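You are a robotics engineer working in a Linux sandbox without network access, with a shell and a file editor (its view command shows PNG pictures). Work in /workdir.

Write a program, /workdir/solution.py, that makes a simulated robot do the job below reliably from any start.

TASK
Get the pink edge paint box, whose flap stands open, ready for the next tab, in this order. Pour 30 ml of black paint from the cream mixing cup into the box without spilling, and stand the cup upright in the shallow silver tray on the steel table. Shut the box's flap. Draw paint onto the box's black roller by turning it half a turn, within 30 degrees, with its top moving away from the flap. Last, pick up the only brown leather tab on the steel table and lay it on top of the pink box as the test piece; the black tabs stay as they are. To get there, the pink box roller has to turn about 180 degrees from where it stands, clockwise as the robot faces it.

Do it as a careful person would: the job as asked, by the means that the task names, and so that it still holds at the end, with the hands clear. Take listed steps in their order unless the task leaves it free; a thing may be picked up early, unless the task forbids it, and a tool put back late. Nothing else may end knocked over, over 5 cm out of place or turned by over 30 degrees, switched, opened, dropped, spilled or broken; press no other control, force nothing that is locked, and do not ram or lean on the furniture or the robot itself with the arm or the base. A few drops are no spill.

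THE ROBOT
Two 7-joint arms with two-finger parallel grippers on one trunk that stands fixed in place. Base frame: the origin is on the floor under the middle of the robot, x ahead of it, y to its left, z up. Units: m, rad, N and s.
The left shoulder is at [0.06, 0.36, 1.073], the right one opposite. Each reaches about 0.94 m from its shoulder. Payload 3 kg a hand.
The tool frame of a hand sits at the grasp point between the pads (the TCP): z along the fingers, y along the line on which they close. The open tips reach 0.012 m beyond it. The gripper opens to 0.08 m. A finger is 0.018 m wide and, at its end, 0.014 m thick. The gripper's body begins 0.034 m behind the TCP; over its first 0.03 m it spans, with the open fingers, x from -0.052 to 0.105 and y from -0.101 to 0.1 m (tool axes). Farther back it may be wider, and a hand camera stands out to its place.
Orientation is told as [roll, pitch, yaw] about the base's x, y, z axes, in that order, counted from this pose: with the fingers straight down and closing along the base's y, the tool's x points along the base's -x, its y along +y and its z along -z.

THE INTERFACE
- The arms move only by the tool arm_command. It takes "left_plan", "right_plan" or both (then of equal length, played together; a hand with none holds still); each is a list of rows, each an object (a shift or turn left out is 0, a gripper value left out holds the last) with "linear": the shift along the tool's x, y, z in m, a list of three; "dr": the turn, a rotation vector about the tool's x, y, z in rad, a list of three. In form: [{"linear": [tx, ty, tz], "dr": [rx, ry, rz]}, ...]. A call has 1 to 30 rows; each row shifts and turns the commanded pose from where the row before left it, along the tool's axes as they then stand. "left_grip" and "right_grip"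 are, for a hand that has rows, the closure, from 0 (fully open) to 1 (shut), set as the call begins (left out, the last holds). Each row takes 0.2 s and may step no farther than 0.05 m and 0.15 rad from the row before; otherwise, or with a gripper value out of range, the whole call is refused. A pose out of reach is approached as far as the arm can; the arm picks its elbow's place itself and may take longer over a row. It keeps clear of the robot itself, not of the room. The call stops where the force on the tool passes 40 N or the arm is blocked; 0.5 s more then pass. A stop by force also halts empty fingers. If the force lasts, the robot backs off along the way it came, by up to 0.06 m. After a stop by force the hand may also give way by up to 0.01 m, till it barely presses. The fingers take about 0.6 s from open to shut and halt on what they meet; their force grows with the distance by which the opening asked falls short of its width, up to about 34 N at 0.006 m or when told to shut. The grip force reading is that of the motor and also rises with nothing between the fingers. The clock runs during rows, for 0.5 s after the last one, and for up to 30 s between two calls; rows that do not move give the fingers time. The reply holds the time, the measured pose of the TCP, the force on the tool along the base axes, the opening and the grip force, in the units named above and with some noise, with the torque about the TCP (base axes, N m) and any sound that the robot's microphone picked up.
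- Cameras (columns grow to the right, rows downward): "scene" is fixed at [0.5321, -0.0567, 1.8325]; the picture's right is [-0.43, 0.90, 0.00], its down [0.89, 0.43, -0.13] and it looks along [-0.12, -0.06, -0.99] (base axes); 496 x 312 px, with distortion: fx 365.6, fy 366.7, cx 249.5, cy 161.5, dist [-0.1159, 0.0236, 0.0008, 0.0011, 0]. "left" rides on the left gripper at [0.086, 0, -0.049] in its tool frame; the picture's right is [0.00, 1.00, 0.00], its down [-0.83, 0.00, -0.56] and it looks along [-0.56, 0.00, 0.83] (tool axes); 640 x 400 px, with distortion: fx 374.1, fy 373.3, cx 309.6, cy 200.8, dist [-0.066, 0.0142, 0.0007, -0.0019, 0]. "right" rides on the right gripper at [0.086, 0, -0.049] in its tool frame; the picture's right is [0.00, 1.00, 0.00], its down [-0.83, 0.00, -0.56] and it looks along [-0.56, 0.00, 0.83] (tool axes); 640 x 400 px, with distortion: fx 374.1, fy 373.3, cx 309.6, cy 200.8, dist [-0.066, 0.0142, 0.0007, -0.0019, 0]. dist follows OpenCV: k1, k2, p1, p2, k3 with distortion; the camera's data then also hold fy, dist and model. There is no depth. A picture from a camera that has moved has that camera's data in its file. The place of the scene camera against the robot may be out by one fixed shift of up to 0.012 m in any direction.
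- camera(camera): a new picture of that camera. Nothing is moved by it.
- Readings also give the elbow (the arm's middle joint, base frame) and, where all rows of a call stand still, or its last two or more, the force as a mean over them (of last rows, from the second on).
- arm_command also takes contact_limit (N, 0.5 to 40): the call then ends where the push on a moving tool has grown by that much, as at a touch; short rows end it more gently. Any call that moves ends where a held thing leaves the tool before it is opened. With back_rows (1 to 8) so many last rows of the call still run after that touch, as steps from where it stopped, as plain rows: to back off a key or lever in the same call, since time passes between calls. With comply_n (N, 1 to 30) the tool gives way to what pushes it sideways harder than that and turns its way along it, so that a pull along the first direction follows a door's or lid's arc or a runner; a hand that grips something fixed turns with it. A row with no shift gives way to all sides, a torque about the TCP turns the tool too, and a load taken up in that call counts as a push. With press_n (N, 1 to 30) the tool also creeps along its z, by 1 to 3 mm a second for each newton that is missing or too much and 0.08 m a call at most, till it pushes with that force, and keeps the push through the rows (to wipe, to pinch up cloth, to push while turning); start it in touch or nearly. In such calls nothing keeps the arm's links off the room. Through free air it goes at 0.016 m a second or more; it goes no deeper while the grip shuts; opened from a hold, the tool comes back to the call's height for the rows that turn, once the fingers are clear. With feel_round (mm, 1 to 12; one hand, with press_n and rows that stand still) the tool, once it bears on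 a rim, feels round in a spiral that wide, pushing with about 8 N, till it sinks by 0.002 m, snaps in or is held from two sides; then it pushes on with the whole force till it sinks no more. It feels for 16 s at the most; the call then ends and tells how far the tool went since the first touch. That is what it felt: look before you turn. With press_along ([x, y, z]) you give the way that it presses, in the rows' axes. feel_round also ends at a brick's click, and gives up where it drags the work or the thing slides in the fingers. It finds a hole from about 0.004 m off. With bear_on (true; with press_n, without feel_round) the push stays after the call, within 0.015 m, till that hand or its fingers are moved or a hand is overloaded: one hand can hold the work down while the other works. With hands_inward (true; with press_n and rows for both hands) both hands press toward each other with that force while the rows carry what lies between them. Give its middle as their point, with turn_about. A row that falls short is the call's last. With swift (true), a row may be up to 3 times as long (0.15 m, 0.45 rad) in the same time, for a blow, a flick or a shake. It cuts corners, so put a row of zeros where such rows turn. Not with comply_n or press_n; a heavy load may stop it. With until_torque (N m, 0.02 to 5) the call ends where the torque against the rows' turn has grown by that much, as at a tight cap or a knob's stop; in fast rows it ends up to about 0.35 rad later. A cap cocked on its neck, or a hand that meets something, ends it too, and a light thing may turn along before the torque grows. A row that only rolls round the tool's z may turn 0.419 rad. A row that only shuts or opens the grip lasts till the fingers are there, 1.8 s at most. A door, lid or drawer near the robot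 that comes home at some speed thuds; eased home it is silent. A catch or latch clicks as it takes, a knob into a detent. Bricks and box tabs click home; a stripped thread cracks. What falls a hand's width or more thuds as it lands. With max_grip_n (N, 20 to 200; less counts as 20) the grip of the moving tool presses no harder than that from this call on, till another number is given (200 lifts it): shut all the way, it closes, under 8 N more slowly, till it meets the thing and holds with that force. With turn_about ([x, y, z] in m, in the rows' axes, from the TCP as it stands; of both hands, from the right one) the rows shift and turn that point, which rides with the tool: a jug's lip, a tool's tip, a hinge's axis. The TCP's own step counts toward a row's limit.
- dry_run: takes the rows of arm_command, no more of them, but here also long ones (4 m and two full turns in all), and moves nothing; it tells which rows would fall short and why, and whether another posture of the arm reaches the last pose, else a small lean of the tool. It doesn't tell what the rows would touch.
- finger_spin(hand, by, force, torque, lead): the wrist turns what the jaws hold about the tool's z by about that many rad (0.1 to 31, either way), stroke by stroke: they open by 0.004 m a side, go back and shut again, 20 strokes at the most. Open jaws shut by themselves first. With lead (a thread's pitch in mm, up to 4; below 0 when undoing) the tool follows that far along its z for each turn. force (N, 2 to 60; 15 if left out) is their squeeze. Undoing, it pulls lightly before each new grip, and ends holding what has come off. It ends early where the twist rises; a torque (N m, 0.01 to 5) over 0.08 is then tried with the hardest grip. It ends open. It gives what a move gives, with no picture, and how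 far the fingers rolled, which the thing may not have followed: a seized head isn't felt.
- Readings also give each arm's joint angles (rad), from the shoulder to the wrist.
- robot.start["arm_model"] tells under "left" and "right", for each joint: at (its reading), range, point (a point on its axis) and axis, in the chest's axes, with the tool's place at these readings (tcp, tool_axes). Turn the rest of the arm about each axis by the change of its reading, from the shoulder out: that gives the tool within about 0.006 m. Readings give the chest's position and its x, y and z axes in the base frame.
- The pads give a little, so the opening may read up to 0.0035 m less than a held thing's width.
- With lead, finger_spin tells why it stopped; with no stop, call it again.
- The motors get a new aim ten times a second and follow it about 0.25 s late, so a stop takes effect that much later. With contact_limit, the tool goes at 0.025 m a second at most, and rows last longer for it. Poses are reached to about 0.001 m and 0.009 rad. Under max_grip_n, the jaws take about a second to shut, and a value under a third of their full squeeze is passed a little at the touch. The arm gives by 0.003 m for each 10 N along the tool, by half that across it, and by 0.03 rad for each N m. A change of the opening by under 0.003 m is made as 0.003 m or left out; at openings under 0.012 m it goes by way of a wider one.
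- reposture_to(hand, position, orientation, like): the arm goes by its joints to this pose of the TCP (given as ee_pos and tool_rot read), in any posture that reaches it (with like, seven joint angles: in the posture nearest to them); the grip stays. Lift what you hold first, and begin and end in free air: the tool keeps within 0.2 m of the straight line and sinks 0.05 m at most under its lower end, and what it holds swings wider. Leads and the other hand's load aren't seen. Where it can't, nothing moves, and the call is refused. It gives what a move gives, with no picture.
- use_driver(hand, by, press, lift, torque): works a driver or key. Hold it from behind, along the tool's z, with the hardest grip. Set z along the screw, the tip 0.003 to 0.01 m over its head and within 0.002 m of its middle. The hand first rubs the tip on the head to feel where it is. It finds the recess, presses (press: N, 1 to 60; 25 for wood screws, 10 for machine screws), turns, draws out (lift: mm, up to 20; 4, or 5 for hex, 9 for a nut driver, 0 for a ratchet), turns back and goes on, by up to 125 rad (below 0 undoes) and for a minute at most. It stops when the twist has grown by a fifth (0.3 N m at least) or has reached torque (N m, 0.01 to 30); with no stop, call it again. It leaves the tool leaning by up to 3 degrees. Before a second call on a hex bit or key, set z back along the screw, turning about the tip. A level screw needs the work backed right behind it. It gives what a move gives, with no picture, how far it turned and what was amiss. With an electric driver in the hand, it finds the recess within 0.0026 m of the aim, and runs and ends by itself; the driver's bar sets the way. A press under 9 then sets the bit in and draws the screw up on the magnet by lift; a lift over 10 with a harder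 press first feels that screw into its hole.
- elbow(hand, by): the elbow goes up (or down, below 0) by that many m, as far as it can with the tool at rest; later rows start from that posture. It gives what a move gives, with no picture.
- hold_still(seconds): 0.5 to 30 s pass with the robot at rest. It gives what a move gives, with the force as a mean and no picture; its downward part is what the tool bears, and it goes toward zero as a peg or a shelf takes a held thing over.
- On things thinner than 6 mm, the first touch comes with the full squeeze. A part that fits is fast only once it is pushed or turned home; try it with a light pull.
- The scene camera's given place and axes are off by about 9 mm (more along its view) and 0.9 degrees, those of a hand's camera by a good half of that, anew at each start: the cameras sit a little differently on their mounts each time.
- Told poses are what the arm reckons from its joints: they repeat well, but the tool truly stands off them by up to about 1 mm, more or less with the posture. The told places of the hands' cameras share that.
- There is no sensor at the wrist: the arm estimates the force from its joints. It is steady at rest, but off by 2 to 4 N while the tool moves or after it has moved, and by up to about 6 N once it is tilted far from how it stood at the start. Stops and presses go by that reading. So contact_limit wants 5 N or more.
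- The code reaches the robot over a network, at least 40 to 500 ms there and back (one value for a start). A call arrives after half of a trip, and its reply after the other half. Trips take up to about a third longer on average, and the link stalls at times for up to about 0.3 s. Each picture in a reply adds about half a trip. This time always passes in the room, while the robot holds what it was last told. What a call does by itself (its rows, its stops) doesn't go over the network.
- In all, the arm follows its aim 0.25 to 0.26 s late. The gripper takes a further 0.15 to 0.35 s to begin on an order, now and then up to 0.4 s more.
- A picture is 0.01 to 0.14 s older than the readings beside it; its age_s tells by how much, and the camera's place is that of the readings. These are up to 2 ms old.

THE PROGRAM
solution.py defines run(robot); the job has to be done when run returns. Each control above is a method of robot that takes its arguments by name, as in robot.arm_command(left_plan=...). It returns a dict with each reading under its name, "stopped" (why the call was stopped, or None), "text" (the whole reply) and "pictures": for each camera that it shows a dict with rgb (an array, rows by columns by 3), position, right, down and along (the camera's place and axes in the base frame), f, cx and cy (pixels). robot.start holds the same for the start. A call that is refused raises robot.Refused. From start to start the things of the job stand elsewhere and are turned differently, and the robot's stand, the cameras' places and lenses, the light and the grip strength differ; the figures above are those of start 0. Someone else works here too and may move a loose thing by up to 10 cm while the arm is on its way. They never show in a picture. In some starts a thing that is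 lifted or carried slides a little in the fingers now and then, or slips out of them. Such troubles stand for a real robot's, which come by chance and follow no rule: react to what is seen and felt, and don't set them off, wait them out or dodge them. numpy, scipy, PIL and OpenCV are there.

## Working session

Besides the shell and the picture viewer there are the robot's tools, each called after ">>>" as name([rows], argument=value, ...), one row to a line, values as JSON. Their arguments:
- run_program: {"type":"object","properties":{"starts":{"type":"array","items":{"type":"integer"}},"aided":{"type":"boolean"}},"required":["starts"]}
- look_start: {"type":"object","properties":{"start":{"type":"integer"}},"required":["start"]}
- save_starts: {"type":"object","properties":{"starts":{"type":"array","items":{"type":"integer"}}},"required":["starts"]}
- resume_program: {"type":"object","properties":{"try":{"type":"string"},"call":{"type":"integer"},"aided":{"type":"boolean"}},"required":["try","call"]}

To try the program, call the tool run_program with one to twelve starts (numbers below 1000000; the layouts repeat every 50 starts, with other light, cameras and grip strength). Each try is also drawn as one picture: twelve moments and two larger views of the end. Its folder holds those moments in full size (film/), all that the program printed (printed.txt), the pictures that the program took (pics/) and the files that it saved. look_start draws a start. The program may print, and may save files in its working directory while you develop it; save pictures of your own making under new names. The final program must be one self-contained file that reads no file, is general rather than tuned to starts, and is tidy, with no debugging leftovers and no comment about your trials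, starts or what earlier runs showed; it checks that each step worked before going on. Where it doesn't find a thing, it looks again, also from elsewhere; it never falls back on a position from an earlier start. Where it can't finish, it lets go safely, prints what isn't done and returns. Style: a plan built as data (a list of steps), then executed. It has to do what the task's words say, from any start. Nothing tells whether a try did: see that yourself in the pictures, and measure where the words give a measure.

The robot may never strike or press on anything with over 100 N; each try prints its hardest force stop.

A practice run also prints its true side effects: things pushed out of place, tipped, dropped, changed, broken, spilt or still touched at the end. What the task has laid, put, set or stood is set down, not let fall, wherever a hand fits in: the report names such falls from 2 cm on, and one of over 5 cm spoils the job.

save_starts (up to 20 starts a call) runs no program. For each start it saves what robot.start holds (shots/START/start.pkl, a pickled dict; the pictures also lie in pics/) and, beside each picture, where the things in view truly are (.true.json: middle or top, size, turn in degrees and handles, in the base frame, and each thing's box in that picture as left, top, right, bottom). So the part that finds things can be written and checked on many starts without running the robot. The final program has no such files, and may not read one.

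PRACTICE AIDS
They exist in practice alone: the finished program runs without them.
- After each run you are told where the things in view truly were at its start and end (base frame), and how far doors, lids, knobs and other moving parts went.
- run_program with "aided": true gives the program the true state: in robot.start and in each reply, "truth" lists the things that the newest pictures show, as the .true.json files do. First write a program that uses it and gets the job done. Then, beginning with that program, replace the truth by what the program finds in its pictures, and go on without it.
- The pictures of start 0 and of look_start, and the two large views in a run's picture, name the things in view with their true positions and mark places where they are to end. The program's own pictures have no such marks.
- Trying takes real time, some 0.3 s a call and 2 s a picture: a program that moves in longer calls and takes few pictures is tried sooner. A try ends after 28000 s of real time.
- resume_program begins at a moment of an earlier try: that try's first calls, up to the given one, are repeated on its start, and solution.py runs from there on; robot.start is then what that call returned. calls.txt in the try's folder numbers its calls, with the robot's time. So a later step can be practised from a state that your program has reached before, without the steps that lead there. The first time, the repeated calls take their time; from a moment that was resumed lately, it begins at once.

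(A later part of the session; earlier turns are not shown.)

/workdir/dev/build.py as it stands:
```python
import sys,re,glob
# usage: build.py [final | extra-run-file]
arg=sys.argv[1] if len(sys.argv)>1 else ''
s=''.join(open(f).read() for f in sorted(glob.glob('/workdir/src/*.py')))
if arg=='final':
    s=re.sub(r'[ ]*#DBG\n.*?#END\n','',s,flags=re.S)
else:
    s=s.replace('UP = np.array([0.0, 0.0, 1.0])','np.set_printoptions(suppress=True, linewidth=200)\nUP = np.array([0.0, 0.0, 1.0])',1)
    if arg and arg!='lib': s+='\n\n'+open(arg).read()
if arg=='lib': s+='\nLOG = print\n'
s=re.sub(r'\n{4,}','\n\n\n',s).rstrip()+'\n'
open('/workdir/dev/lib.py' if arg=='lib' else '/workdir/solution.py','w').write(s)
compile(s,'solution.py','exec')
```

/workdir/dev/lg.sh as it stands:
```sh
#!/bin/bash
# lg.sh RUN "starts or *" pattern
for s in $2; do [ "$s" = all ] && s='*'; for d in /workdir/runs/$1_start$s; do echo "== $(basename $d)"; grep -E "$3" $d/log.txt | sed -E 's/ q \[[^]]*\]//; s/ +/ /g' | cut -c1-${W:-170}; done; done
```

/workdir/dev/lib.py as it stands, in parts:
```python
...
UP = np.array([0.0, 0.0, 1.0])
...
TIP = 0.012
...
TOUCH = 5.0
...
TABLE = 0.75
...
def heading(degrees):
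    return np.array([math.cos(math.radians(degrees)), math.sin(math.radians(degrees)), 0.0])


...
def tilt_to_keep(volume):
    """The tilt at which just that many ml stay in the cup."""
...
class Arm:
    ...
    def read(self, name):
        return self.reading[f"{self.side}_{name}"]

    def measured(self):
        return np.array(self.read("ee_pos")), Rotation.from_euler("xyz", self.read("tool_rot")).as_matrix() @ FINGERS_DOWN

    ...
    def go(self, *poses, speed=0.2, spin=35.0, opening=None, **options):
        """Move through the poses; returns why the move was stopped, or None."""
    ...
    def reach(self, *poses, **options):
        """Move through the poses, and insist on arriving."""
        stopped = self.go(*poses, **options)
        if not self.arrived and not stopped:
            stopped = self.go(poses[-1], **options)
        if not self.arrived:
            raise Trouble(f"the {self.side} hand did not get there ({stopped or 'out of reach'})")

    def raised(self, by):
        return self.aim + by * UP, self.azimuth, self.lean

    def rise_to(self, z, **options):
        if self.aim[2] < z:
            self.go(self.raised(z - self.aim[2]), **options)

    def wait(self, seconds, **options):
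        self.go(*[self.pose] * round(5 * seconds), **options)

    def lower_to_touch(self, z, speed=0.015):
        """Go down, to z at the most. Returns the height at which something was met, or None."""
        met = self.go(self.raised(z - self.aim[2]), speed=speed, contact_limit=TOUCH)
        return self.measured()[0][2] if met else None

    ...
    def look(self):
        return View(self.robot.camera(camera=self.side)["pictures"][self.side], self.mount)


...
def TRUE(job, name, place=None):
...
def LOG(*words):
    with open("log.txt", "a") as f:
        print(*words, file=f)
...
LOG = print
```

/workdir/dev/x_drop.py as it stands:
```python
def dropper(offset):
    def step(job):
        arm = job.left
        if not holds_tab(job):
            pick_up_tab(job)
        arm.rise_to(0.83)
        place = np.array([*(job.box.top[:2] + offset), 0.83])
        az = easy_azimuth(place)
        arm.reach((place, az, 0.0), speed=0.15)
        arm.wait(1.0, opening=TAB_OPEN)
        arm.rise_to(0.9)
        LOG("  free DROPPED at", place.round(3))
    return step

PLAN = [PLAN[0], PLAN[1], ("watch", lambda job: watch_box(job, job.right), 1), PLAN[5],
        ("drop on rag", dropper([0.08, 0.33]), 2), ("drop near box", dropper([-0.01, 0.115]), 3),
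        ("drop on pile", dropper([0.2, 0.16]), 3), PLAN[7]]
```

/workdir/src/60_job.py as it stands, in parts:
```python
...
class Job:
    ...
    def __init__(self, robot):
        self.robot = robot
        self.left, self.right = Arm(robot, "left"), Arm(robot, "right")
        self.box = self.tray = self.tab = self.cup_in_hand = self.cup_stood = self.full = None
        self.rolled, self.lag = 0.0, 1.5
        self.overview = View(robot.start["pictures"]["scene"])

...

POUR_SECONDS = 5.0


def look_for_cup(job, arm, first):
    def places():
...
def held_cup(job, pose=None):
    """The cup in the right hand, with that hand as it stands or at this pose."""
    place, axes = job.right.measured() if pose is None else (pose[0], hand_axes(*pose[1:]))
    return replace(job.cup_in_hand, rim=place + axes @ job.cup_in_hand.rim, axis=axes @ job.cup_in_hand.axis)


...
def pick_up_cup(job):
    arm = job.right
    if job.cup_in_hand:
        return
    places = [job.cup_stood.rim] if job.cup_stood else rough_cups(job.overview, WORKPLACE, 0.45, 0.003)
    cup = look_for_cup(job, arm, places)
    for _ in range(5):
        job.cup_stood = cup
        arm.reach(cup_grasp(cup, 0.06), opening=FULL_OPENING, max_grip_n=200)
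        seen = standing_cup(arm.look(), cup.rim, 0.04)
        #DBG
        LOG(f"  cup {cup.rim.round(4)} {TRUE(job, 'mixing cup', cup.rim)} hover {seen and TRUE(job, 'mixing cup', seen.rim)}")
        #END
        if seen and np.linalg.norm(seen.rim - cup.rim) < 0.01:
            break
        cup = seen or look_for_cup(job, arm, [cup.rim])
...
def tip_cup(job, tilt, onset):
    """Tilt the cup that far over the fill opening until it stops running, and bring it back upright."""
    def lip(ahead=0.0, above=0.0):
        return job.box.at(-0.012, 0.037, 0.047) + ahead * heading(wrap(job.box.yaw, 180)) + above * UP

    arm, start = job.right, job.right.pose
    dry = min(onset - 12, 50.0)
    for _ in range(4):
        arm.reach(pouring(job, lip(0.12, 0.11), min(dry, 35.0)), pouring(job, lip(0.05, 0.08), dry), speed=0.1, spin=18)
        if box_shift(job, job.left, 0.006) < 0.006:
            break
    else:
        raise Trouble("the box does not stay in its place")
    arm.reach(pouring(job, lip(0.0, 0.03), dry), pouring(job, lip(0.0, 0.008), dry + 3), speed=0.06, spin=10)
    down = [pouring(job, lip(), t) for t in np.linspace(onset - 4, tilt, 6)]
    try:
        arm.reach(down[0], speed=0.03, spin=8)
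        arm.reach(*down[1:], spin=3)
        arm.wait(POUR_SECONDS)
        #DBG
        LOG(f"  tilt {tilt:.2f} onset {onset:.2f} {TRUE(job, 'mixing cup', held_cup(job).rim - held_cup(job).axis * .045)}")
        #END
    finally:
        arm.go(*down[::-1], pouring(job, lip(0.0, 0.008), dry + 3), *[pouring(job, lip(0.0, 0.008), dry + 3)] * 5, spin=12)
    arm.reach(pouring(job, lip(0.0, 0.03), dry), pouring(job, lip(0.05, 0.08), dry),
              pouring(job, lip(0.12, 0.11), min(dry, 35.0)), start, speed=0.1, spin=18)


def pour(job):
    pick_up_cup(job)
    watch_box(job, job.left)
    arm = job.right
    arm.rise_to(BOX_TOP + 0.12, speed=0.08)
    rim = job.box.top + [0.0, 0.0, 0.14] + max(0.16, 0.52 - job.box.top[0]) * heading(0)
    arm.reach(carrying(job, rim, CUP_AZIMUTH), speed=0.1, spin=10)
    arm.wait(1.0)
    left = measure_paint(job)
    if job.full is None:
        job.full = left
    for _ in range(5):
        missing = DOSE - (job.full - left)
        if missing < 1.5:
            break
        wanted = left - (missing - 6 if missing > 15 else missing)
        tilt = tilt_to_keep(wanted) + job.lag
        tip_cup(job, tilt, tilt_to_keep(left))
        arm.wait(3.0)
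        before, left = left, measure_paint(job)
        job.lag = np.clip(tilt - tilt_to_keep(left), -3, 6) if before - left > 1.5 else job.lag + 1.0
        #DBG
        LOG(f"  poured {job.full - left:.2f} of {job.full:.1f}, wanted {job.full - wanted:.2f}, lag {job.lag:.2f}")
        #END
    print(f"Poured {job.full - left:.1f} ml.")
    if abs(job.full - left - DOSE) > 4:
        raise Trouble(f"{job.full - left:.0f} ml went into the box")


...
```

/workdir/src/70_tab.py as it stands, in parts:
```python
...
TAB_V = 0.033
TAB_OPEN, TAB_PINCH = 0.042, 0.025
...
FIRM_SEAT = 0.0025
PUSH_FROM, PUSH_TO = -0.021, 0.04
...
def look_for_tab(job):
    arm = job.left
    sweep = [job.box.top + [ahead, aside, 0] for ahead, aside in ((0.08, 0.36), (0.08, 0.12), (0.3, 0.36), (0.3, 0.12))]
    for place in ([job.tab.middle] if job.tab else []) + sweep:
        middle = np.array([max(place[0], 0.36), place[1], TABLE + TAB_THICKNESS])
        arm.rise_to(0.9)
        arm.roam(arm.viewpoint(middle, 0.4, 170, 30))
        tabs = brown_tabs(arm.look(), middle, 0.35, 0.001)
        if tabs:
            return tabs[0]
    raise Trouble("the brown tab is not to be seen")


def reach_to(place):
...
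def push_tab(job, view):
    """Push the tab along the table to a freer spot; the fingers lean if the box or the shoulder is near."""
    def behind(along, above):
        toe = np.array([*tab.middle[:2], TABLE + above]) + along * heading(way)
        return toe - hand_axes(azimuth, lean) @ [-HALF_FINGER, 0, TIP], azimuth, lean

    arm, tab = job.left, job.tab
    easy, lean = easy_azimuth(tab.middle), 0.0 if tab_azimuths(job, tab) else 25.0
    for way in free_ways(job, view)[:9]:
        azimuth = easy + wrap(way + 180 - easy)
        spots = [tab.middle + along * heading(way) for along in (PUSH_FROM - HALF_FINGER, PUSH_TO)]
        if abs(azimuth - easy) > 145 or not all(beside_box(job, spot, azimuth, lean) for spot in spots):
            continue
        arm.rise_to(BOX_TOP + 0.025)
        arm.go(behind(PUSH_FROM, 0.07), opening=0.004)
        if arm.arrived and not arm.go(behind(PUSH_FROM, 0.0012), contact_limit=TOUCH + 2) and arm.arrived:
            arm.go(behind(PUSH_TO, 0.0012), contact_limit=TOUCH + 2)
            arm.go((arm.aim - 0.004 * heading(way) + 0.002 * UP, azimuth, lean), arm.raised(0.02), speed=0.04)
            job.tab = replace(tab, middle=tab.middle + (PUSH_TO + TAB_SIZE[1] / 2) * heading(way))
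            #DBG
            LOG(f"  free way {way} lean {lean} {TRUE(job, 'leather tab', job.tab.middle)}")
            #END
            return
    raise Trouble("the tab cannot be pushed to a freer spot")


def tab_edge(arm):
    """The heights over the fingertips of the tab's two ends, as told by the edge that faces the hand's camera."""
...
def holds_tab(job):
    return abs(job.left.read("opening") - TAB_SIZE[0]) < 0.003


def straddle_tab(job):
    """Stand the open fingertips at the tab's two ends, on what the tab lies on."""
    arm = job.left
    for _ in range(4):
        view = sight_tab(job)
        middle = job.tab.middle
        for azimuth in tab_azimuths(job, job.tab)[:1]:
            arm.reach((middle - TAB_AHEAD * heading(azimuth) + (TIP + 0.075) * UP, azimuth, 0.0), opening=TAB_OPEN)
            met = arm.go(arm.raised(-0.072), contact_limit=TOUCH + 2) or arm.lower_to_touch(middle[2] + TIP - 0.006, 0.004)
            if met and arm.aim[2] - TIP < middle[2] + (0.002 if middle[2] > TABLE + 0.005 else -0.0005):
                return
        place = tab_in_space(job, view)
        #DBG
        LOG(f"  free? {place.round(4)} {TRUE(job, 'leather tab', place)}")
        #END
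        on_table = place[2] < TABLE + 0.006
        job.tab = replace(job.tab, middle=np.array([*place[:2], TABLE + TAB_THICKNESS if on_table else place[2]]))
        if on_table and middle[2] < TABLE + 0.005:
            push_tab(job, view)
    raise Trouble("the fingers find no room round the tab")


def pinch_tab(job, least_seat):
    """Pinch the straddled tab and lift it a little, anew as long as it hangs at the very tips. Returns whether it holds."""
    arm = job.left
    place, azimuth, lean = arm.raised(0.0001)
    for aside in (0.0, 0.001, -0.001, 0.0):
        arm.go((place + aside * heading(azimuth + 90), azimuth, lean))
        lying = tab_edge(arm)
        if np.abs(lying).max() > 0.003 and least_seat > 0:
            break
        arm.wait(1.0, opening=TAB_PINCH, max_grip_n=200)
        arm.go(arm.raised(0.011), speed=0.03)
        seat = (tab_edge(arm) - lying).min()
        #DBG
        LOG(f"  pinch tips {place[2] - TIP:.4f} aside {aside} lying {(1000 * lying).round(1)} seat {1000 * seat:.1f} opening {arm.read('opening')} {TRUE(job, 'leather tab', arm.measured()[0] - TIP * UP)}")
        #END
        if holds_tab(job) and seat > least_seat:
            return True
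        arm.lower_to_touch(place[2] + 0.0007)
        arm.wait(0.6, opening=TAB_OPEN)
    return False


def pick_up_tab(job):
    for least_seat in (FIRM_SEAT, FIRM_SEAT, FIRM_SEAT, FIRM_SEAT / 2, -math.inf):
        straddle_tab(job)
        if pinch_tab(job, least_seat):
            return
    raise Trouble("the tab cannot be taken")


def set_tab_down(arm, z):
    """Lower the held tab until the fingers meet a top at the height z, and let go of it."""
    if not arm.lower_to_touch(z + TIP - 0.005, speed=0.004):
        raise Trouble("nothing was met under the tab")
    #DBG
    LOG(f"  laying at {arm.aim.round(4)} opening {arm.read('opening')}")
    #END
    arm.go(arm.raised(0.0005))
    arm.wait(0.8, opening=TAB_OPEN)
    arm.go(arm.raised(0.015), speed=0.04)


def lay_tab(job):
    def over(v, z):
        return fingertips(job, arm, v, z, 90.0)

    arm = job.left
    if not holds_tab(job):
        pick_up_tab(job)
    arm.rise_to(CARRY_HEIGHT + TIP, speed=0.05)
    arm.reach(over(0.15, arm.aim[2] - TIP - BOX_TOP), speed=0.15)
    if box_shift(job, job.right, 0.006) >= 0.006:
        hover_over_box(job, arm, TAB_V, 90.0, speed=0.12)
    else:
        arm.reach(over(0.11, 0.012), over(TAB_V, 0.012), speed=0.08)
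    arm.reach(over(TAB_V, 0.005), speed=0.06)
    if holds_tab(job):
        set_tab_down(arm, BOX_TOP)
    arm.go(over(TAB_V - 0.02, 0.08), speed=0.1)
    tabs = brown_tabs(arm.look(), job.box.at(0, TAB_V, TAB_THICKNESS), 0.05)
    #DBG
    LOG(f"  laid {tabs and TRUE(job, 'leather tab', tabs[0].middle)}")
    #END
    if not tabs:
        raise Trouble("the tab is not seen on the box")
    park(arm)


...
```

>>> run_program(starts=[2,39], aided=true)

```text
start 2: the program ran to its end; ended at 218 s after 152 calls; force stops 0; side effects: brown tab was dropped, not set down; leather tab was let fall 5 cm into its place; picture: runs/029_start2/film.png
truly, at the start (base frame, m): mixing cup middle [0.556, -0.136, 0.795], turned 88.0 degrees; edge paint box middle [0.41, -0.094, 0.788], turned -95.0 degrees; drying tray middle [0.75, -0.145, 0.758], turned 0.0 degrees; pink paint box flap middle [0.41, -0.095, 0.838], turned to 115.0 degrees (shut 0.0, open 115.0); pink box roller middle [0.408, -0.124, 0.794], turned to 0.0 degrees (shut 0.0, open 360.0); leather tab middle [0.491, 0.347, 0.751], turned -144.0 degrees; leather tab middle [0.534, -0.064, 0.753], turned -30.0 degrees; round bamboo stand middle [0.424, -0.099, 0.759], turned -90.0 degrees; leather tab middle [0.641, -0.057, 0.764], turned 36.0 degrees; leather tab middle [0.642, -0.063, 0.76], turned 22.0 degrees; leather tab middle [0.523, -0.046, 0.759], turned -12.0 degrees; leather tab middle [0.51, -0.044, 0.761], turned 11.0 degrees; leather tab middle [0.61, -0.057, 0.754], turned 63.0 degrees; leather tab middle [0.543, -0.047, 0.754], turned -25.0 degrees; leather tab middle [0.52, -0.053, 0.753], turned 18.0 degrees; leather tab middle [0.589, -0.055, 0.751], turned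 -28.0 degrees
truly, at the end (base frame, m): mixing cup middle [0.556, -0.136, 0.795], turned 88.0 degrees; edge paint box middle [0.411, -0.094, 0.788], turned -95.0 degrees; drying tray middle [0.75, -0.145, 0.758], turned 0.0 degrees; pink paint box flap middle [0.414, -0.053, 0.807], turned to -0.0 degrees (shut 0.0, open 115.0); pink box roller middle [0.408, -0.124, 0.794], turned to 0.0 degrees (shut 0.0, open 360.0); leather tab middle [0.49, 0.24, 0.767], turned -160.0 degrees; wiping rag middle [0.484, 0.244, 0.76], its own corners [[0.406, 0.29, 0.759], [0.41, 0.192, 0.762], [0.558, 0.172, 0.757], [0.551, 0.264, 0.76]], 40% lying open; leather tab middle [0.549, 0.174, 0.751], turned -44.0 degrees; leather tab middle [0.489, 0.127, 0.751], turned -40.0 degrees; leather tab middle [0.569, 0.142, 0.758], turned 1.0 degrees; leather tab middle [0.532, 0.13, 0.754], turned 33.0 degrees; leather tab middle [0.52, 0.125, 0.752], turned 75.0 degrees; leather tab middle [0.497, 0.114, 0.753], turned -79.0 degrees; leather tab middle [0.576, 0.146, 0.753], turned 3.0 degrees; leather tab middle [0.566, 0.132, 0.756], turned -33.0 degrees; leather tab middle [0.397, 0.114, 0.751], turned -66.0 degrees
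truly, parts that move: pink paint box flap turns from 0 (shut) to 115 (open) degrees: 115 at the start, -0 to 115 on the way, -0 at the end; pink box roller turns from 0 (shut) to 360 (open) degrees: 0 at the start, 0 to 0 on the way, 0 at the end
Trying to drop near box: the fingers find no room round the tab.
Trying to drop near box: the fingers find no room round the tab.
Trying to drop near box: the fingers find no room round the tab.
Not done: drop near box; drop on pile; lay the brown tab on the box.

start 39: the program ran to its end; ended at 317 s after 185 calls; force stops 0; side effects: brown tab was dropped, not set down; leather tab was let fall 5 cm into its place; picture: runs/029_start39/film.png
truly, at the start (base frame, m): mixing cup middle [0.527, -0.151, 0.795], turned -33.0 degrees; edge paint box middle [0.36, -0.094, 0.788], turned -95.0 degrees; drying tray middle [0.7, -0.145, 0.758], turned 0.0 degrees; pink paint box flap middle [0.36, -0.095, 0.838], turned to 115.0 degrees (shut 0.0, open 115.0); pink box roller middle [0.358, -0.124, 0.794], turned to 0.0 degrees (shut 0.0, open 360.0); leather tab middle [0.325, 0.377, 0.751], turned 84.0 degrees; leather tab middle [0.572, 0.14, 0.758], turned -68.0 degrees; leather tab middle [0.598, 0.126, 0.756], turned 18.0 degrees; leather tab middle [0.627, 0.085, 0.762], turned 18.0 degrees; leather tab middle [0.639, 0.119, 0.759], turned -7.0 degrees; leather tab middle [0.642, 0.151, 0.759], turned 30.0 degrees; leather tab middle [0.611, 0.101, 0.757], turned -78.0 degrees; leather tab middle [0.594, 0.148, 0.754], turned 14.0 degrees; leather tab middle [0.584, 0.114, 0.755], turned -13.0 degrees; leather tab middle [0.622, 0.163, 0.756], turned -4.0 degrees; leather tab middle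 [0.639, 0.089, 0.761], turned 20.0 degrees
truly, at the end (base frame, m): mixing cup middle [0.527, -0.151, 0.795], turned -33.0 degrees; edge paint box middle [0.361, -0.094, 0.788], turned -95.0 degrees; drying tray middle [0.7, -0.145, 0.758], turned 0.0 degrees; pink paint box flap middle [0.364, -0.052, 0.807], turned to -0.0 degrees (shut 0.0, open 115.0); pink box roller middle [0.358, -0.124, 0.794], turned to 0.0 degrees (shut 0.0, open 360.0); leather tab middle [0.436, 0.239, 0.767], turned -155.0 degrees; wiping rag middle [0.435, 0.243, 0.76], its own corners [[0.357, 0.288, 0.759], [0.361, 0.191, 0.762], [0.509, 0.171, 0.757], [0.502, 0.263, 0.76]], 40% lying open; leather tab middle [0.499, 0.175, 0.751], turned -44.0 degrees; leather tab middle [0.519, 0.142, 0.758], turned 1.0 degrees; leather tab middle [0.526, 0.147, 0.753], turned 3.0 degrees; leather tab middle [0.482, 0.13, 0.754], turned 33.0 degrees; leather tab middle [0.516, 0.132, 0.756], turned -33.0 degrees; leather tab middle [0.439, 0.128, 0.751], turned -40.0 degrees; leather tab middle [0.47, 0.125, 0.752], turned 75.0 degrees; leather tab middle [0.509, 0.123, 0.757], turned 5.0 degrees; leather tab middle [0.508, 0.129, 0.752], turned 15.0 degrees
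truly, parts that move: pink paint box flap turns from 0 (shut) to 115 (open) degrees: 115 at the start, -0 to 115 on the way, -0 at the end; pink box roller turns from 0 (shut) to 360 (open) degrees: 0 at the start, 0 to 0 on the way, 0 at the end
Trying to drop on rag: the left hand did not get there (stopped in row 3 (left hand): the held thing left the tool; the commanded pose is now the measured one).
Trying to drop near box: the fingers find no room round the tab.
Trying to drop near box: the fingers find no room round the tab.
Trying to drop near box: the fingers find no room round the tab.
Not done: drop near box; drop on pile; lay the brown tab on the box.
```

```bash
cd /workdir && W=140 dev/lg.sh 029 all "^  pinch|^  free|^  laid|UNW|MISS None|40 N|STEP d|STEP l"
```

```text
== 029_start2
STEP drop on rag
 pinch tips 0.7507 aside 0.0 lying [0. 0.] seat 1.1 opening 0.0303 TRUE err [ 1.8 -1.7 -3.3] yaw -144.0 tilt 5
 pinch tips 0.7507 aside 0.001 lying [0.4 0.4] seat 3.4 opening 0.0304 TRUE err [ 0.9 -2.1 -4.3] yaw -144.0 tilt 1
 free DROPPED at [0.49 0.236 0.83 ]
STEP drop near box
 free? [0.49 0.2382 0.7686] TRUE err [-0. 1.2 1.6] yaw -153.0 tilt 3
 free? [0.49 0.238 0.7684] TRUE err [-0. 1. 1.4] yaw -153.0 tilt 3
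 free? [0.4898 0.2375 0.767 ] TRUE err [-0.2 0.5 0. ] yaw -154.0 tilt 3
 free? [0.4899 0.2374 0.7667] TRUE err [-0.1 0.4 -0.3] yaw -155.0 tilt 3
STEP drop near box
 free? [0.4894 0.2381 0.7669] TRUE err [-0.6 0.1 -0.1] yaw -155.0 tilt 3
 free? [0.4896 0.239 0.7673] TRUE err [-0.4 0. 0.3] yaw -156.0 tilt 2
 free? [0.4897 0.2396 0.7668] TRUE err [-0.3 0.6 -0.2] yaw -157.0 tilt 2
 free? [0.4896 0.2409 0.7683] TRUE err [-0.4 1.9 1.3] yaw -157.0 tilt 2
STEP drop near box
 free? [0.49 0.2405 0.767 ] TRUE err [-0. 0.5 0. ] yaw -158.0 tilt 2
 free? [0.49 0.2408 0.7676] TRUE err [-0. 0.8 0.6] yaw -159.0 tilt 2
 free? [0.4892 0.2417 0.7693] TRUE err [-0.8 1.7 2.3] yaw -160.0 tilt 2
 free? [0.4897 0.2407 0.767 ] TRUE err [-0.3 0.7 0. ] yaw -160.0 tilt 2
== 029_start39
STEP drop on rag
 pinch tips 0.7505 aside 0.0 lying [-0.3 -0.3] seat 2.2 opening 0.0304 TRUE err [ 3.4 -0.1 -3.9] yaw 84.0 tilt 1
 pinch tips 0.7505 aside 0.001 lying [-1. -1.6] seat 1.7 opening 0.0302 TRUE err [ 2.3 -0.7 -3.3] yaw 83.0 tilt 5
 pinch tips 0.7505 aside -0.001 lying [-0.1 -0.1] seat 1.4 opening 0.0301 TRUE err [ 3.3 -0.3 -5.6] yaw 81.0 tilt 11
 pinch tips 0.7505 aside 0.0 lying [-1. -0.7] seat 3.4 opening 0.0298 TRUE err [ 1.9 -0.2 -6.3] yaw 82.0 tilt 14
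STEP drop on rag
 pinch tips 0.7505 aside 0.0 lying [-0.8 0.1] seat 0.2 opening 0.0304 TRUE err [-2.9 -3.3 -1.7] yaw 132.0 tilt 175
 pinch tips 0.7505 aside 0.001 lying [-0.9 -0.3] seat 5.3 opening 0.0306 TRUE err [-3.5 -2.9 -6.3] yaw 134.0 tilt 179
 free DROPPED at [0.441 0.236 0.83 ]
STEP drop near box
 free? [0.4349 0.2382 0.7682] TRUE err [-0.1 0.2 1.2] yaw -151.0 tilt 177
 free? [0.4347 0.2383 0.7686] TRUE err [-0.3 0.3 1.6] yaw -151.0 tilt 177
 free? [0.4344 0.2384 0.7688] TRUE err [-0.6 0.4 1.8] yaw -152.0 tilt 177
 free? [0.4349 0.2385 0.7685] TRUE err [-0.1 0.5 1.5] yaw -152.0 tilt 177
STEP drop near box
 free? [0.4348 0.239 0.769 ] TRUE err [-0.2 1. 2. ] yaw -152.0 tilt 177
 free? [0.4349 0.2388 0.768 ] TRUE err [-0.1 -0.2 1. ] yaw -153.0 tilt 177
 free? [0.4348 0.239 0.7686] TRUE err [-1.2 0. 1.6] yaw -153.0 tilt 177
 free? [0.4345 0.2393 0.7691] TRUE err [-1.5 0.3 2.1] yaw -154.0 tilt 177
STEP drop near box
 free? [0.4352 0.2392 0.7688] TRUE err [-0.8 0.2 1.8] yaw -154.0 tilt 177
 free? [0.4352 0.2395 0.7685] TRUE err [-0.8 0.5 1.5] yaw -155.0 tilt 177
 free? [0.4352 0.2397 0.7691] TRUE err [-0.8 0.7 2.1] yaw -155.0 tilt 177
 free? [0.4352 0.2396 0.7688] TRUE err [-0.8 0.6 1.8] yaw -155.0 tilt 177
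```

```bash
cd /workdir && grep -B6 -m2 "free way" runs/028_start18/log.txt | cut -c1-230; echo; grep -B6 -m2 "free? " runs/029_start2/log.txt | cut -c1-200 | tail -7; echo; grep -B4 "left the tool" runs/029_start39/log.txt | cut -c1-230
```

```text
  tabs []
  free? [0.2792 0.3328 0.752 ] TRUE err [0.2 0.8 1. ] yaw 95.0 tilt 0
l t=83.2 [0.2551 0.3328 0.8347] az 180 ln 25.0 err [-0.   0.2  0.6] 0.2 F [1.7, 0.8, -1.8] op 0.0048 q [-0.99 -0.72  1.44  2.99  0.93  1.1  -0.56] 
l t=86.5 [0.2551 0.3328 0.7659] az 180 ln 25.0 err [ 0.6 -0.3 -0.5] 0.2 F [-0.3, 0.6, 0.4] op 0.0048 q [-1.46 -0.63  1.99  2.91  1.14  0.86 -0.67] 
l t=88.6 [0.3161 0.3328 0.7659] az 180 ln 25.0 err [-30.5  -0.2   0.3] 0.1 F [0.0, 0.3, -1.5] op 0.0048 q [-1.54 -0.67  1.99  2.83  1.1   0.9  -0.66] MISS stopped in row 2 (left hand): the force on the tool changed by as much as w
l t=90.0 [0.2856 0.3326 0.7862] az 180 ln 25.0 err [ 0.2 -0.1 -0.8] 0.4 F [-0.2, 0.2, -1.2] op 0.0048 q [-1.44 -0.63  1.86  2.86  1.03  0.92 -0.63] 
  free way 0 lean 25.0 TRUE err [23.2 -1.2  1. ] yaw 95.0 tilt 0
--
  tabs []
  free? [0.3036 0.3347 0.752 ] TRUE err [-0.4  0.7  1. ] yaw 95.0 tilt 0
l t=96.9 [0.2851 0.3192 0.8347] az 220 ln 25.0 err [-0.5 -0.5 -0.5] 0.1 F [1.2, -0.5, -3.9] op 0.0048 q [-1.15 -0.64  1.41  2.95  1.1   1.12 -0.11] 
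l t=100.3 [0.2851 0.3192 0.7659] az 220 ln 25.0 err [0.2 0.3 0.1] 0.2 F [-0.1, 0.4, -1.4] op 0.0048 q [-1.64 -0.59  1.97  2.87  1.32  0.95 -0.27] 
l t=102.7 [0.3319 0.3584 0.7659] az 220 ln 25.0 err [-19.7 -16.    0.8] 0.2 F [-0.8, 0.7, -0.5] op 0.0048 q [-1.76 -0.65  1.98  2.79  1.26  1.   -0.3 ] MISS stopped in row 2 (left hand): the force on the tool changed by as much as
l t=104.0 [0.3122 0.3424 0.7867] az 220 ln 25.0 err [-0.2 -0.1 -1.5] 0.2 F [-1.1, 0.9, -2.4] op 0.0048 q [-1.66 -0.61  1.86  2.82  1.19  1.   -0.26] 
  free way 40 lean 25.0 TRUE err [17.4 16.5  1. ] yaw 128.0 tilt 0

l t=87.3 [0.4918 0.2345 0.8556] az 117 ln 0.0 err [ 0.3 -0.2 -0.8] 0.5 F [-0.1, 0.9, 0.9] op 0.0424 q [-0.57  0.21  0.8   2.56 -0.35  0.47 -0.55] 
l t=90.7 [0.4919 0.2344 0.7833] az 117 ln 0.0 err [-0.3 -0.2 -0.5] 0.3 F [1.5, -0.8, 1.5] op 0.0424 q [-0.35  0.43  0.52  2.5  -0.68  0.33 -0.31] 
l t=93.5 [0.4918 0.2343 0.7746] az 117 ln 0.0 err [ 0.1 -0.4  0. ] 0.2 F [-0.3, 1.1, 2.7] op 0.0425 q [-0.34  0.45  0.5   2.49 -0.7   0.32 -0.3 ] 
l t=94.7 [0.4918 0.2342 0.8486] az 117 ln 0.0 err [-0.2 -0.3 -0.1] 0.2 F [2.2, -0.8, 0.4] op 0.0424 q [-0.56  0.23  0.78  2.56 -0.36  0.45 -0.55] 
l t=96.1 [0.4526 0.3101 0.9145] az 117 ln -10.0 err [-0.1  0.2 -0.3] 0.2 F [2.6, -0.1, -0.6] op 0.0424 q [-0.67 -0.26  0.84  2.76  0.67  0.55 -1.51] 
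  tabs [(0.36, [0.4896, 0.238], -153), (0.32, [0.4895, 0.2385], -153), (0.2, [0.4894, 0.2385], -152)]
  free? [0.49   0.238  0.7684] TRUE err [-0.   1.   1.4] yaw -153.0 tilt 3

l t=99.9 [0.328  0.3771 0.7625] az 173 ln -0.1 err [-0.2 -0.6  0. ] 0.4 F [1.6, 0.2, -0.3] op 0.0298 q [-1.48 -0.86  1.99  2.89  1.77  0.79 -1.27] 
l t=101.1 [0.3279 0.3768 0.7735] az 173 ln -0.1 err [ 0.  -0.  -0.8] 0.4 F [0.7, -0.3, -1.3] op 0.0298 q [-1.45 -0.84  1.94  2.9   1.73  0.78 -1.25] 
  pinch tips 0.7505 aside 0.0 lying [-1.  -0.7] seat 3.4 opening 0.0298 TRUE err [ 1.9 -0.2 -6.3] yaw 82.0 tilt 14
l t=102.9 [0.3279 0.3768 0.83  ] az 173 ln -0.1 err [-0.1 -0.9 -0.3] 0.1 F [0.1, -0.2, -0.8] op 0.0298 q [-1.15 -0.8   1.57  3.    1.43  0.8  -1.06] 
l t=104.2 [0.4408 0.2359 0.83  ] az 117 ln 0.0 err [-79.2  97.3  -0.2] 39.2 F [0.8, 0.7, -0.8] op 0.0238 q [-1.16 -0.79  1.63  2.89  1.38  0.8  -1.22] MISS stopped in row 3 (left hand): the held thing left the tool; the commanded 
```

```bash
cd /workdir && python - <<'E'
s=open('src/70_tab.py').read()
s=s.replace("arm.go(behind(PUSH_TO, 0.0012), contact_limit=TOUCH + 2)","arm.go(behind(PUSH_TO, 0.0012), contact_limit=3 * TOUCH)")
s=s.replace('''            met = arm.go(arm.raised(-0.072), contact_limit=TOUCH + 2) or arm.lower_to_touch(middle[2] + TIP - 0.006, 0.004)
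            if met and arm.aim[2] - TIP < middle[2] + (0.002 if middle[2] > TABLE + 0.005 else -0.0005):
''','''            if not arm.go(arm.raised(-0.072), contact_limit=TOUCH + 2):
                arm.lower_to_touch(middle[2] + TIP - 0.006, speed=0.004)
            if arm.aim[2] - TIP < middle[2] + (0.002 if middle[2] > TABLE + 0.005 else -0.0005):
''')
a=s.index('def pinch_tab'); b=s.index('def pick_up_tab')
s=s[:a]+'''def pinch_tab(job, least_seat):
    """Pinch the straddled tab and lift it a little, anew while it hangs at the very tips. Returns whether it holds."""
    arm = job.left
    place, azimuth, lean = arm.raised(0.0001)
    for aside in (0.0, 0.001, -0.001, 0.0):
        arm.go((place + aside * heading(azimuth + 90), azimuth, lean))
        arm.wait(1.0, opening=TAB_PINCH, max_grip_n=200)
        arm.go(arm.raised(0.011), speed=0.03)
        if not holds_tab(job):
            break
        ends = tab_edge(arm)
        #DBG
        LOG(f"  pinch tips {place[2] - TIP:.4f} aside {aside} ends {np.sort(1000 * ends).round(1)} opening {arm.read('opening')} {TRUE(job, 'leather tab', arm.measured()[0] - TIP * UP)}")
        #END
        if ends.min() - 0.1 * np.ptp(ends) > least_seat:
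            return True
        arm.lower_to_touch(place[2] + 0.0007)
        arm.wait(0.6, opening=TAB_OPEN)
    arm.wait(0.6, opening=TAB_OPEN)
    return False


'''+s[b:]
s=s.replace("(FIRM_SEAT, FIRM_SEAT, FIRM_SEAT, FIRM_SEAT / 2, -math.inf)","[FIRM_SEAT] * 4 + [FIRM_SEAT / 2, -math.inf]")
open('src/70_tab.py','w').write(s)
E
sed -i 's/0\.83/0.80/g' dev/x_drop.py; sed -i 's/\[-0.01, 0.115\]/[-0.01, 0.125]/' dev/x_drop.py
python - <<'E'
s=open('/workdir/dev/x_drop.py').read()
s=s.replace("arm.rise_to(0.80)","arm.rise_to(0.83)").replace("offset), 0.80])","offset), 0.83])")
open('/workdir/dev/x_drop.py','w').write(s)
E
python dev/build.py dev/x_drop.py
```

```text
(no output)
```

>>> run_program(starts=[2,39], aided=true)

```text
start 2: the program ran to its end; ended at 187 s after 145 calls; force stops 1, the hardest at 40 N; side effects: brown tab was dropped, not set down; leather tab was let fall 7 cm into its place; picture: runs/030_start2/film.png
truly, at the start (base frame, m): mixing cup middle [0.556, -0.136, 0.795], turned 88.0 degrees; edge paint box middle [0.41, -0.094, 0.788], turned -95.0 degrees; drying tray middle [0.75, -0.145, 0.758], turned 0.0 degrees; pink paint box flap middle [0.41, -0.095, 0.838], turned to 115.0 degrees (shut 0.0, open 115.0); pink box roller middle [0.408, -0.124, 0.794], turned to 0.0 degrees (shut 0.0, open 360.0); leather tab middle [0.491, 0.347, 0.751], turned -144.0 degrees; leather tab middle [0.534, -0.064, 0.753], turned -30.0 degrees; round bamboo stand middle [0.424, -0.099, 0.759], turned -90.0 degrees; leather tab middle [0.641, -0.057, 0.764], turned 36.0 degrees; leather tab middle [0.642, -0.063, 0.76], turned 22.0 degrees; leather tab middle [0.523, -0.046, 0.759], turned -12.0 degrees; leather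 tab middle [0.51, -0.044, 0.761], turned 11.0 degrees; leather tab middle [0.61, -0.057, 0.754], turned 63.0 degrees; leather tab middle [0.543, -0.047, 0.754], turned -25.0 degrees; leather tab middle [0.52, -0.053, 0.753], turned 18.0 degrees; leather tab middle [0.589, -0.055, 0.751], turned -28.0 degrees
truly, at the end (base frame, m): mixing cup middle [0.556, -0.136, 0.795], turned 88.0 degrees; edge paint box middle [0.411, -0.094, 0.788], turned -95.0 degrees; drying tray middle [0.75, -0.145, 0.758], turned 0.0 degrees; pink paint box flap middle [0.414, -0.052, 0.807], turned to -0.0 degrees (shut 0.0, open 115.0); pink box roller middle [0.408, -0.124, 0.794], turned to 0.0 degrees (shut 0.0, open 360.0); leather tab middle [0.388, 0.037, 0.753], turned -127.0 degrees; wiping rag middle [0.486, 0.242, 0.76], its own corners [[0.407, 0.288, 0.759], [0.413, 0.191, 0.763], [0.561, 0.17, 0.756], [0.551, 0.262, 0.76]], 40% lying open; leather tab middle [0.549, 0.174, 0.751], turned -43.0 degrees; leather tab middle [0.489, 0.127, 0.751], turned -40.0 degrees; leather tab middle [0.569, 0.142, 0.758], turned 1.0 degrees; leather tab middle [0.532, 0.13, 0.754], turned 33.0 degrees; leather tab middle [0.52, 0.125, 0.752], turned 75.0 degrees; leather tab middle [0.497, 0.114, 0.753], turned -79.0 degrees; leather tab middle [0.566, 0.132, 0.756], turned -33.0 degrees; leather tab middle [0.397, 0.114, 0.751], turned -66.0 degrees; leather tab middle [0.559, 0.123, 0.757], turned 5.0 degrees
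truly, parts that move: pink paint box flap turns from 0 (shut) to 115 (open) degrees: 115 at the start, -0 to 115 on the way, -0 at the end; pink box roller turns from 0 (shut) to 360 (open) degrees: 0 at the start, 0 to 0 on the way, 0 at the end
Trying to drop on pile: the tab cannot be pushed to a freer spot.
Trying to drop on pile: the tab cannot be pushed to a freer spot.
Trying to drop on pile: the tab cannot be pushed to a freer spot.
Not done: drop on pile; lay the brown tab on the box.

start 39: the program ran to its end; ended at 146 s after 86 calls; force stops 0; side effects: brown tab was dropped, not set down; leather tab was let fall 7 cm into its place; picture: runs/030_start39/film.png
truly, at the start (base frame, m): mixing cup middle [0.527, -0.151, 0.795], turned -33.0 degrees; edge paint box middle [0.36, -0.094, 0.788], turned -95.0 degrees; drying tray middle [0.7, -0.145, 0.758], turned 0.0 degrees; pink paint box flap middle [0.36, -0.095, 0.838], turned to 115.0 degrees (shut 0.0, open 115.0); pink box roller middle [0.358, -0.124, 0.794], turned to 0.0 degrees (shut 0.0, open 360.0); leather tab middle [0.325, 0.377, 0.751], turned 84.0 degrees; leather tab middle [0.572, 0.14, 0.758], turned -68.0 degrees; leather tab middle [0.598, 0.126, 0.756], turned 18.0 degrees; leather tab middle [0.627, 0.085, 0.762], turned 18.0 degrees; leather tab middle [0.639, 0.119, 0.759], turned -7.0 degrees; leather tab middle [0.642, 0.151, 0.759], turned 30.0 degrees; leather tab middle [0.611, 0.101, 0.757], turned -78.0 degrees; leather tab middle [0.594, 0.148, 0.754], turned 14.0 degrees; leather tab middle [0.584, 0.114, 0.755], turned -13.0 degrees; leather tab middle [0.622, 0.163, 0.756], turned -4.0 degrees; leather tab middle [0.639, 0.089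, 0.761], turned 20.0 degrees
truly, at the end (base frame, m): mixing cup middle [0.527, -0.151, 0.795], turned -33.0 degrees; edge paint box middle [0.361, -0.094, 0.788], turned -95.0 degrees; drying tray middle [0.7, -0.145, 0.758], turned 0.0 degrees; pink paint box flap middle [0.364, -0.052, 0.807], turned to -0.0 degrees (shut 0.0, open 115.0); pink box roller middle [0.358, -0.124, 0.794], turned to 0.1 degrees (shut 0.0, open 360.0); leather tab middle [0.356, 0.035, 0.752], turned -11.0 degrees; wiping rag middle [0.435, 0.243, 0.76], its own corners [[0.357, 0.288, 0.759], [0.363, 0.191, 0.763], [0.511, 0.17, 0.756], [0.5, 0.262, 0.76]], 40% lying open; leather tab middle [0.499, 0.175, 0.751], turned -43.0 degrees; leather tab middle [0.519, 0.142, 0.758], turned 1.0 degrees; leather tab middle [0.526, 0.147, 0.753], turned 3.0 degrees; leather tab middle [0.482, 0.13, 0.754], turned 33.0 degrees; leather tab middle [0.516, 0.132, 0.756], turned -33.0 degrees; leather tab middle [0.439, 0.128, 0.751], turned -40.0 degrees; leather tab middle [0.47, 0.125, 0.752], turned 75.0 degrees; leather tab middle [0.509, 0.123, 0.757], turned 5.0 degrees; leather tab middle [0.508, 0.129, 0.752], turned 15.0 degrees
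truly, parts that move: pink paint box flap turns from 0 (shut) to 115 (open) degrees: 115 at the start, -0 to 115 on the way, -0 at the end; pink box roller turns from 0 (shut) to 360 (open) degrees: 0 at the start, 0 to 0.1 on the way, 0.1 at the end
Trying to drop on pile: the tab cannot be pushed to a freer spot.
Trying to drop on pile: the tab cannot be pushed to a freer spot.
Trying to drop on pile: the tab cannot be pushed to a freer spot.
Not done: drop on pile; lay the brown tab on the box.
```

```bash
cd /workdir && W=140 dev/lg.sh 030 all "^  pinch|^  free|^  laid|UNW|MISS None|40 N|STEP d|STEP l"
```

```text
== 030_start2
STEP drop on rag
 pinch tips 0.7505 aside 0.0 ends [2.7 8.3] opening 0.03 TRUE err [ 2. -2.5 -4.8] yaw -144.0 tilt 11
 pinch tips 0.7505 aside 0.001 ends [0.8 1.1] opening 0.0304 TRUE err [ 1.6 -2.1 -0.1] yaw -144.0 tilt 0
l t=70.2 [0.494 0.3452 0.7627] az 126 ln 0.0 err [-0.2 0.1 -0.2] 0.1 F [0.7, -0.1, 0.1] op 0.0301 MISS stopped in row 2 (left hand): the for
 pinch tips 0.7507 aside 0.0 ends [0.9 5.3] opening 0.0302 TRUE err [ 1.9 -3.6 -3.5] yaw -144.0 tilt 8
 pinch tips 0.7507 aside 0.001 ends [1.2 7.1] opening 0.0299 TRUE err [ 2.9 -4.4 -5.2] yaw -144.0 tilt 11
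 pinch tips 0.7507 aside -0.001 ends [1.2 8.6] opening 0.0297 TRUE err [ 3.4 -5.3 -7.2] yaw -144.0 tilt 14
 pinch tips 0.7507 aside 0.0 ends [0.2 2.3] opening 0.0302 TRUE err [ 3. -5.3 -3.1] yaw -145.0 tilt 5
 pinch tips 0.7506 aside 0.0 ends [2.1 8.3] opening 0.03 TRUE err [ 1.9 -3.2 -5.5] yaw -145.0 tilt 11
 pinch tips 0.7506 aside 0.001 ends [3.3 3.6] opening 0.0304 TRUE err [ 2. -2.6 -2.8] yaw -145.0 tilt 1
 free DROPPED at [0.491 0.236 0.83 ]
STEP drop near box
 free? [0.4894 0.2385 0.7675] TRUE err [0.4 0.5 0.5] yaw -152.0 tilt 3
 pinch tips 0.7618 aside 0.0 ends [ 5.9 10. ] opening 0.0304 TRUE err [ 2.1 -3.9 -9.3] yaw -155.0 tilt 9
 free DROPPED at [0.401 0.031 0.83 ]
STEP drop on pile
 free? [0.387 0.038 0.7545] TRUE err [-1. 1. 1.5] yaw -127.0 tilt 1
STEP drop on pile
 free? [0.3873 0.0383 0.754 ] TRUE err [-0.7 1.3 1. ] yaw -127.0 tilt 1
STEP drop on pile
 free? [0.3874 0.0378 0.7537] TRUE err [-0.6 0.8 0.7] yaw -127.0 tilt 1
== 030_start39
STEP drop on rag
 pinch tips 0.7506 aside 0.0 ends [3.3 6.4] opening 0.0302 TRUE err [ 4.2 -0.1 -6.7] yaw 83.0 tilt 6
 free DROPPED at [0.44 0.236 0.83 ]
STEP drop near box
 free? [0.4391 0.2386 0.7674] TRUE err [ 0.1 -0.4 0.4] yaw 23.0 tilt 3
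 pinch tips 0.7618 aside 0.0 ends [4.8 6.6] opening 0.0306 TRUE err [ 2. -3.3 -7.9] yaw 18.0 tilt 6
 free DROPPED at [0.35 0.031 0.83 ]
STEP drop on pile
 free? [0.3545 0.0354 0.7539] TRUE err [-1.5 0.4 1.9] yaw -11.0 tilt 5
STEP drop on pile
 free? [0.3547 0.0354 0.7539] TRUE err [-1.3 0.4 1.9] yaw -11.0 tilt 5
STEP drop on pile
 free? [0.3548 0.0353 0.7535] TRUE err [-1.2 0.3 1.5] yaw -11.0 tilt 5
```

```bash
cd /workdir && W=110 dev/lg.sh 020 all "^  poured|^  tilt" | sed 's/TRUE.*//'; sed -n 1,60p src/35_cup.py
```

```text
== 020_start1
 tilt 67.11 onset 60.35 
 poured 20.29 of 80.3, wanted 24.00, lag 2.35
 tilt 69.37 onset 64.76 
 poured 28.72 of 80.3, wanted 30.00, lag 2.66
== 020_start16
 tilt 67.77 onset 60.95 
 poured 21.21 of 77.4, wanted 24.00, lag 2.15
 tilt 69.86 onset 65.62 
 poured 30.60 of 77.4, wanted 30.00, lag 2.00
== 020_start18
 tilt 67.19 onset 60.42 
 poured 23.24 of 79.9, wanted 24.00, lag 1.68
 tilt 68.78 onset 65.51 
 poured 31.38 of 79.9, wanted 30.00, lag 1.34
== 020_start2
 tilt 67.22 onset 60.45 
 poured 23.78 of 79.8, wanted 24.00, lag 1.55
 tilt 68.69 onset 65.67 
 poured 27.74 of 79.8, wanted 30.00, lag 2.09
 tilt 69.23 onset 66.60 
 poured 29.98 of 79.8, wanted 30.00, lag 2.10
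== 020_start21
 tilt 67.43 onset 60.64 
 poured 22.21 of 78.9, wanted 24.00, lag 1.92
 tilt 69.27 onset 65.51 
 poured 32.58 of 78.9, wanted 30.00, lag 1.29
== 020_start24
 tilt 67.15 onset 60.39 
 poured 21.68 of 80.1, wanted 24.00, lag 2.03
 tilt 69.10 onset 65.12 
 poured 30.62 of 80.1, wanted 30.00, lag 1.88
== 020_start34
 tilt 67.28 onset 60.50 
 poured 22.65 of 79.6, wanted 24.00, lag 1.81
 tilt 69.01 onset 65.46 
 poured 26.86 of 79.6, wanted 30.00, lag 2.56
 tilt 69.76 onset 66.45 
 poured 31.92 of 79.6, wanted 30.00, lag 2.10
== 020_start44
 tilt 67.07 onset 60.31 
 poured 22.67 of 80.5, wanted 24.00, lag 1.81
 tilt 68.79 onset 65.26 
 poured 30.86 of 80.5, wanted 30.00, lag 1.60
# ---------------------------------------------------------------- the cup

RING = circle(1.0)[0]


@dataclass
class Cup:
    """The middle of the rim, the axis toward the rim, how far under the rim the paint stands, and the grip's squash."""
    rim: np.ndarray
    axis: np.ndarray
    depth: float
    squash: float = 0.0

    @property
    def foot(self):
        return self.rim - CUP_HEIGHT * self.axis

    def outlines(self, view):
        """The rim's outside, its inside and the paint's edge in a picture from the hand that may hold the cup."""
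        spokes = RING @ turn(np.cross(UP, self.axis)).T
        spokes -= self.squash * np.outer(spokes @ view.axes[:, 0], view.axes[:, 0])
        mouth, walls = (CUP_RADIUS - CUP_WALL) * spokes, -self.axis - CUP_TAPER * spokes
        paint = mouth - walls * (self.depth * self.axis[2] + mouth[:, 2:]) / walls[:, 2:]
        return view.project(self.rim + np.stack([CUP_RADIUS * spokes, mouth, paint]))


def millilitres(depth):
    """The paint in an upright cup that stands this far under the rim."""
    radii = CUP_RADIUS - CUP_WALL - CUP_TAPER * np.array([depth, CUP_HEIGHT - CUP_FLOOR])
    return 1e6 * math.pi * (radii[0] ** 3 - radii[1] ** 3) / (3 * CUP_TAPER)


def tilt_to_keep(volume):
    """The tilt at which just that many ml stay in the cup."""
    depths = np.linspace(0, CUP_HEIGHT - CUP_FLOOR, 300)
    radii = CUP_RADIUS - CUP_WALL - CUP_TAPER * depths

    def kept(tilt):
        chords = np.clip((radii[0] - depths / math.tan(math.radians(tilt))) / radii, -1, 1)
        return 1e6 * np.mean(radii ** 2 * (np.arccos(chords) - chords * np.sqrt(1 - chords ** 2))) * depths[-1]

    return brentq(lambda tilt: kept(tilt) - np.clip(volume, 0.1, kept(1.0)), 1.0, 100.0)


def outward(ring):
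    normals = ring - ring.mean(0)
    return normals / np.linalg.norm(normals, axis=1, keepdims=True)


def inside_by(ring, pixels):
    return np.array([cv2.pointPolygonTest(ring.astype(np.float32), tuple(pixel), True) for pixel in pixels])


def cup_edges(view, cup, reach):
    """For the rim and for the paint: the normals, where the picture has the edge, which are clear, and which could be."""
    grey, yellow = view.rgb.mean(-1), view.rgb[..., :2].mean(-1) - view.rgb[..., 2]
    rim, mouth, paint = cup.outlines(view)
    rim_normals, paint_normals = outward(rim), outward(paint)
    change = 0.4 * np.abs(slope(across(grey, rim, rim_normals, reach))) - slope(across(yellow, rim, rim_normals, reach))
    rim_found, rim_step = strongest(change, rim, rim_normals)
```

```bash
cd /workdir && python - <<'E'
s=open('src/60_job.py').read()
s=s.replace('''        self.rolled, self.lag = 0.0, 1.5
''','''        self.rolled = 0.0
        self.extra_tilt = EXTRA_TILT
''')
s=s.replace("POUR_SECONDS = 5.0\n","POUR_SECONDS = 5.0\n# The paint clings to the lip, so the cup has to tilt this much farther than its shape alone would ask.\nEXTRA_TILT = 1.9\n")
s=s.replace('''        wanted = left - (missing - 6 if missing > 15 else missing)
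        tilt = tilt_to_keep(wanted) + job.lag
''','''        wanted = left - missing + (6.0 if missing > 15 else 0.7)
        tilt = tilt_to_keep(wanted) + job.extra_tilt
''')
s=s.replace('''        job.lag = np.clip(tilt - tilt_to_keep(left), -3, 6) if before - left > 1.5 else job.lag + 1.0
''','''        fell_short = np.clip(tilt_to_keep(wanted) - tilt_to_keep(left), -4, 4)
        job.extra_tilt += fell_short - 0.6 * np.clip(fell_short, -0.8, 0.8) + (0.3 if before - left < 1 else 0.0)
''')
s=s.replace("lag {job.lag:.2f}","lag {tilt - tilt_to_keep(left):.2f} next {job.extra_tilt:.2f}")
s=s.replace('''LOG(f"  tilt {tilt:.2f} onset''','''LOG(f"  tilt {tilt:.2f} measured {math.degrees(math.acos(held_cup(job).axis[2])) - tilt:.2f} onset''')
s=s.replace("for _ in range(5):\n        missing","for _ in range(6):\n        missing")
open('src/60_job.py','w').write(s)
s=open('src/70_tab.py').read()
s=s.replace('''LOG(f"  laying at {arm.aim.round(4)} opening {arm.read('opening')}")''','''LOG(f"  laying at {arm.aim.round(4)} opening {arm.read('opening')}")''')
s=s.replace('''    arm.reach(over(TAB_V, 0.005), speed=0.06)
''','''    #DBG
    arm.look()
    LOG(f"  carried {TRUE(job, 'leather tab', arm.measured()[0] - TIP * UP)}")
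    #END
    arm.reach(over(TAB_V, 0.005), speed=0.06)
''')
open('src/70_tab.py','w').write(s)
E
python dev/build.py
```

```text
(no output)
```

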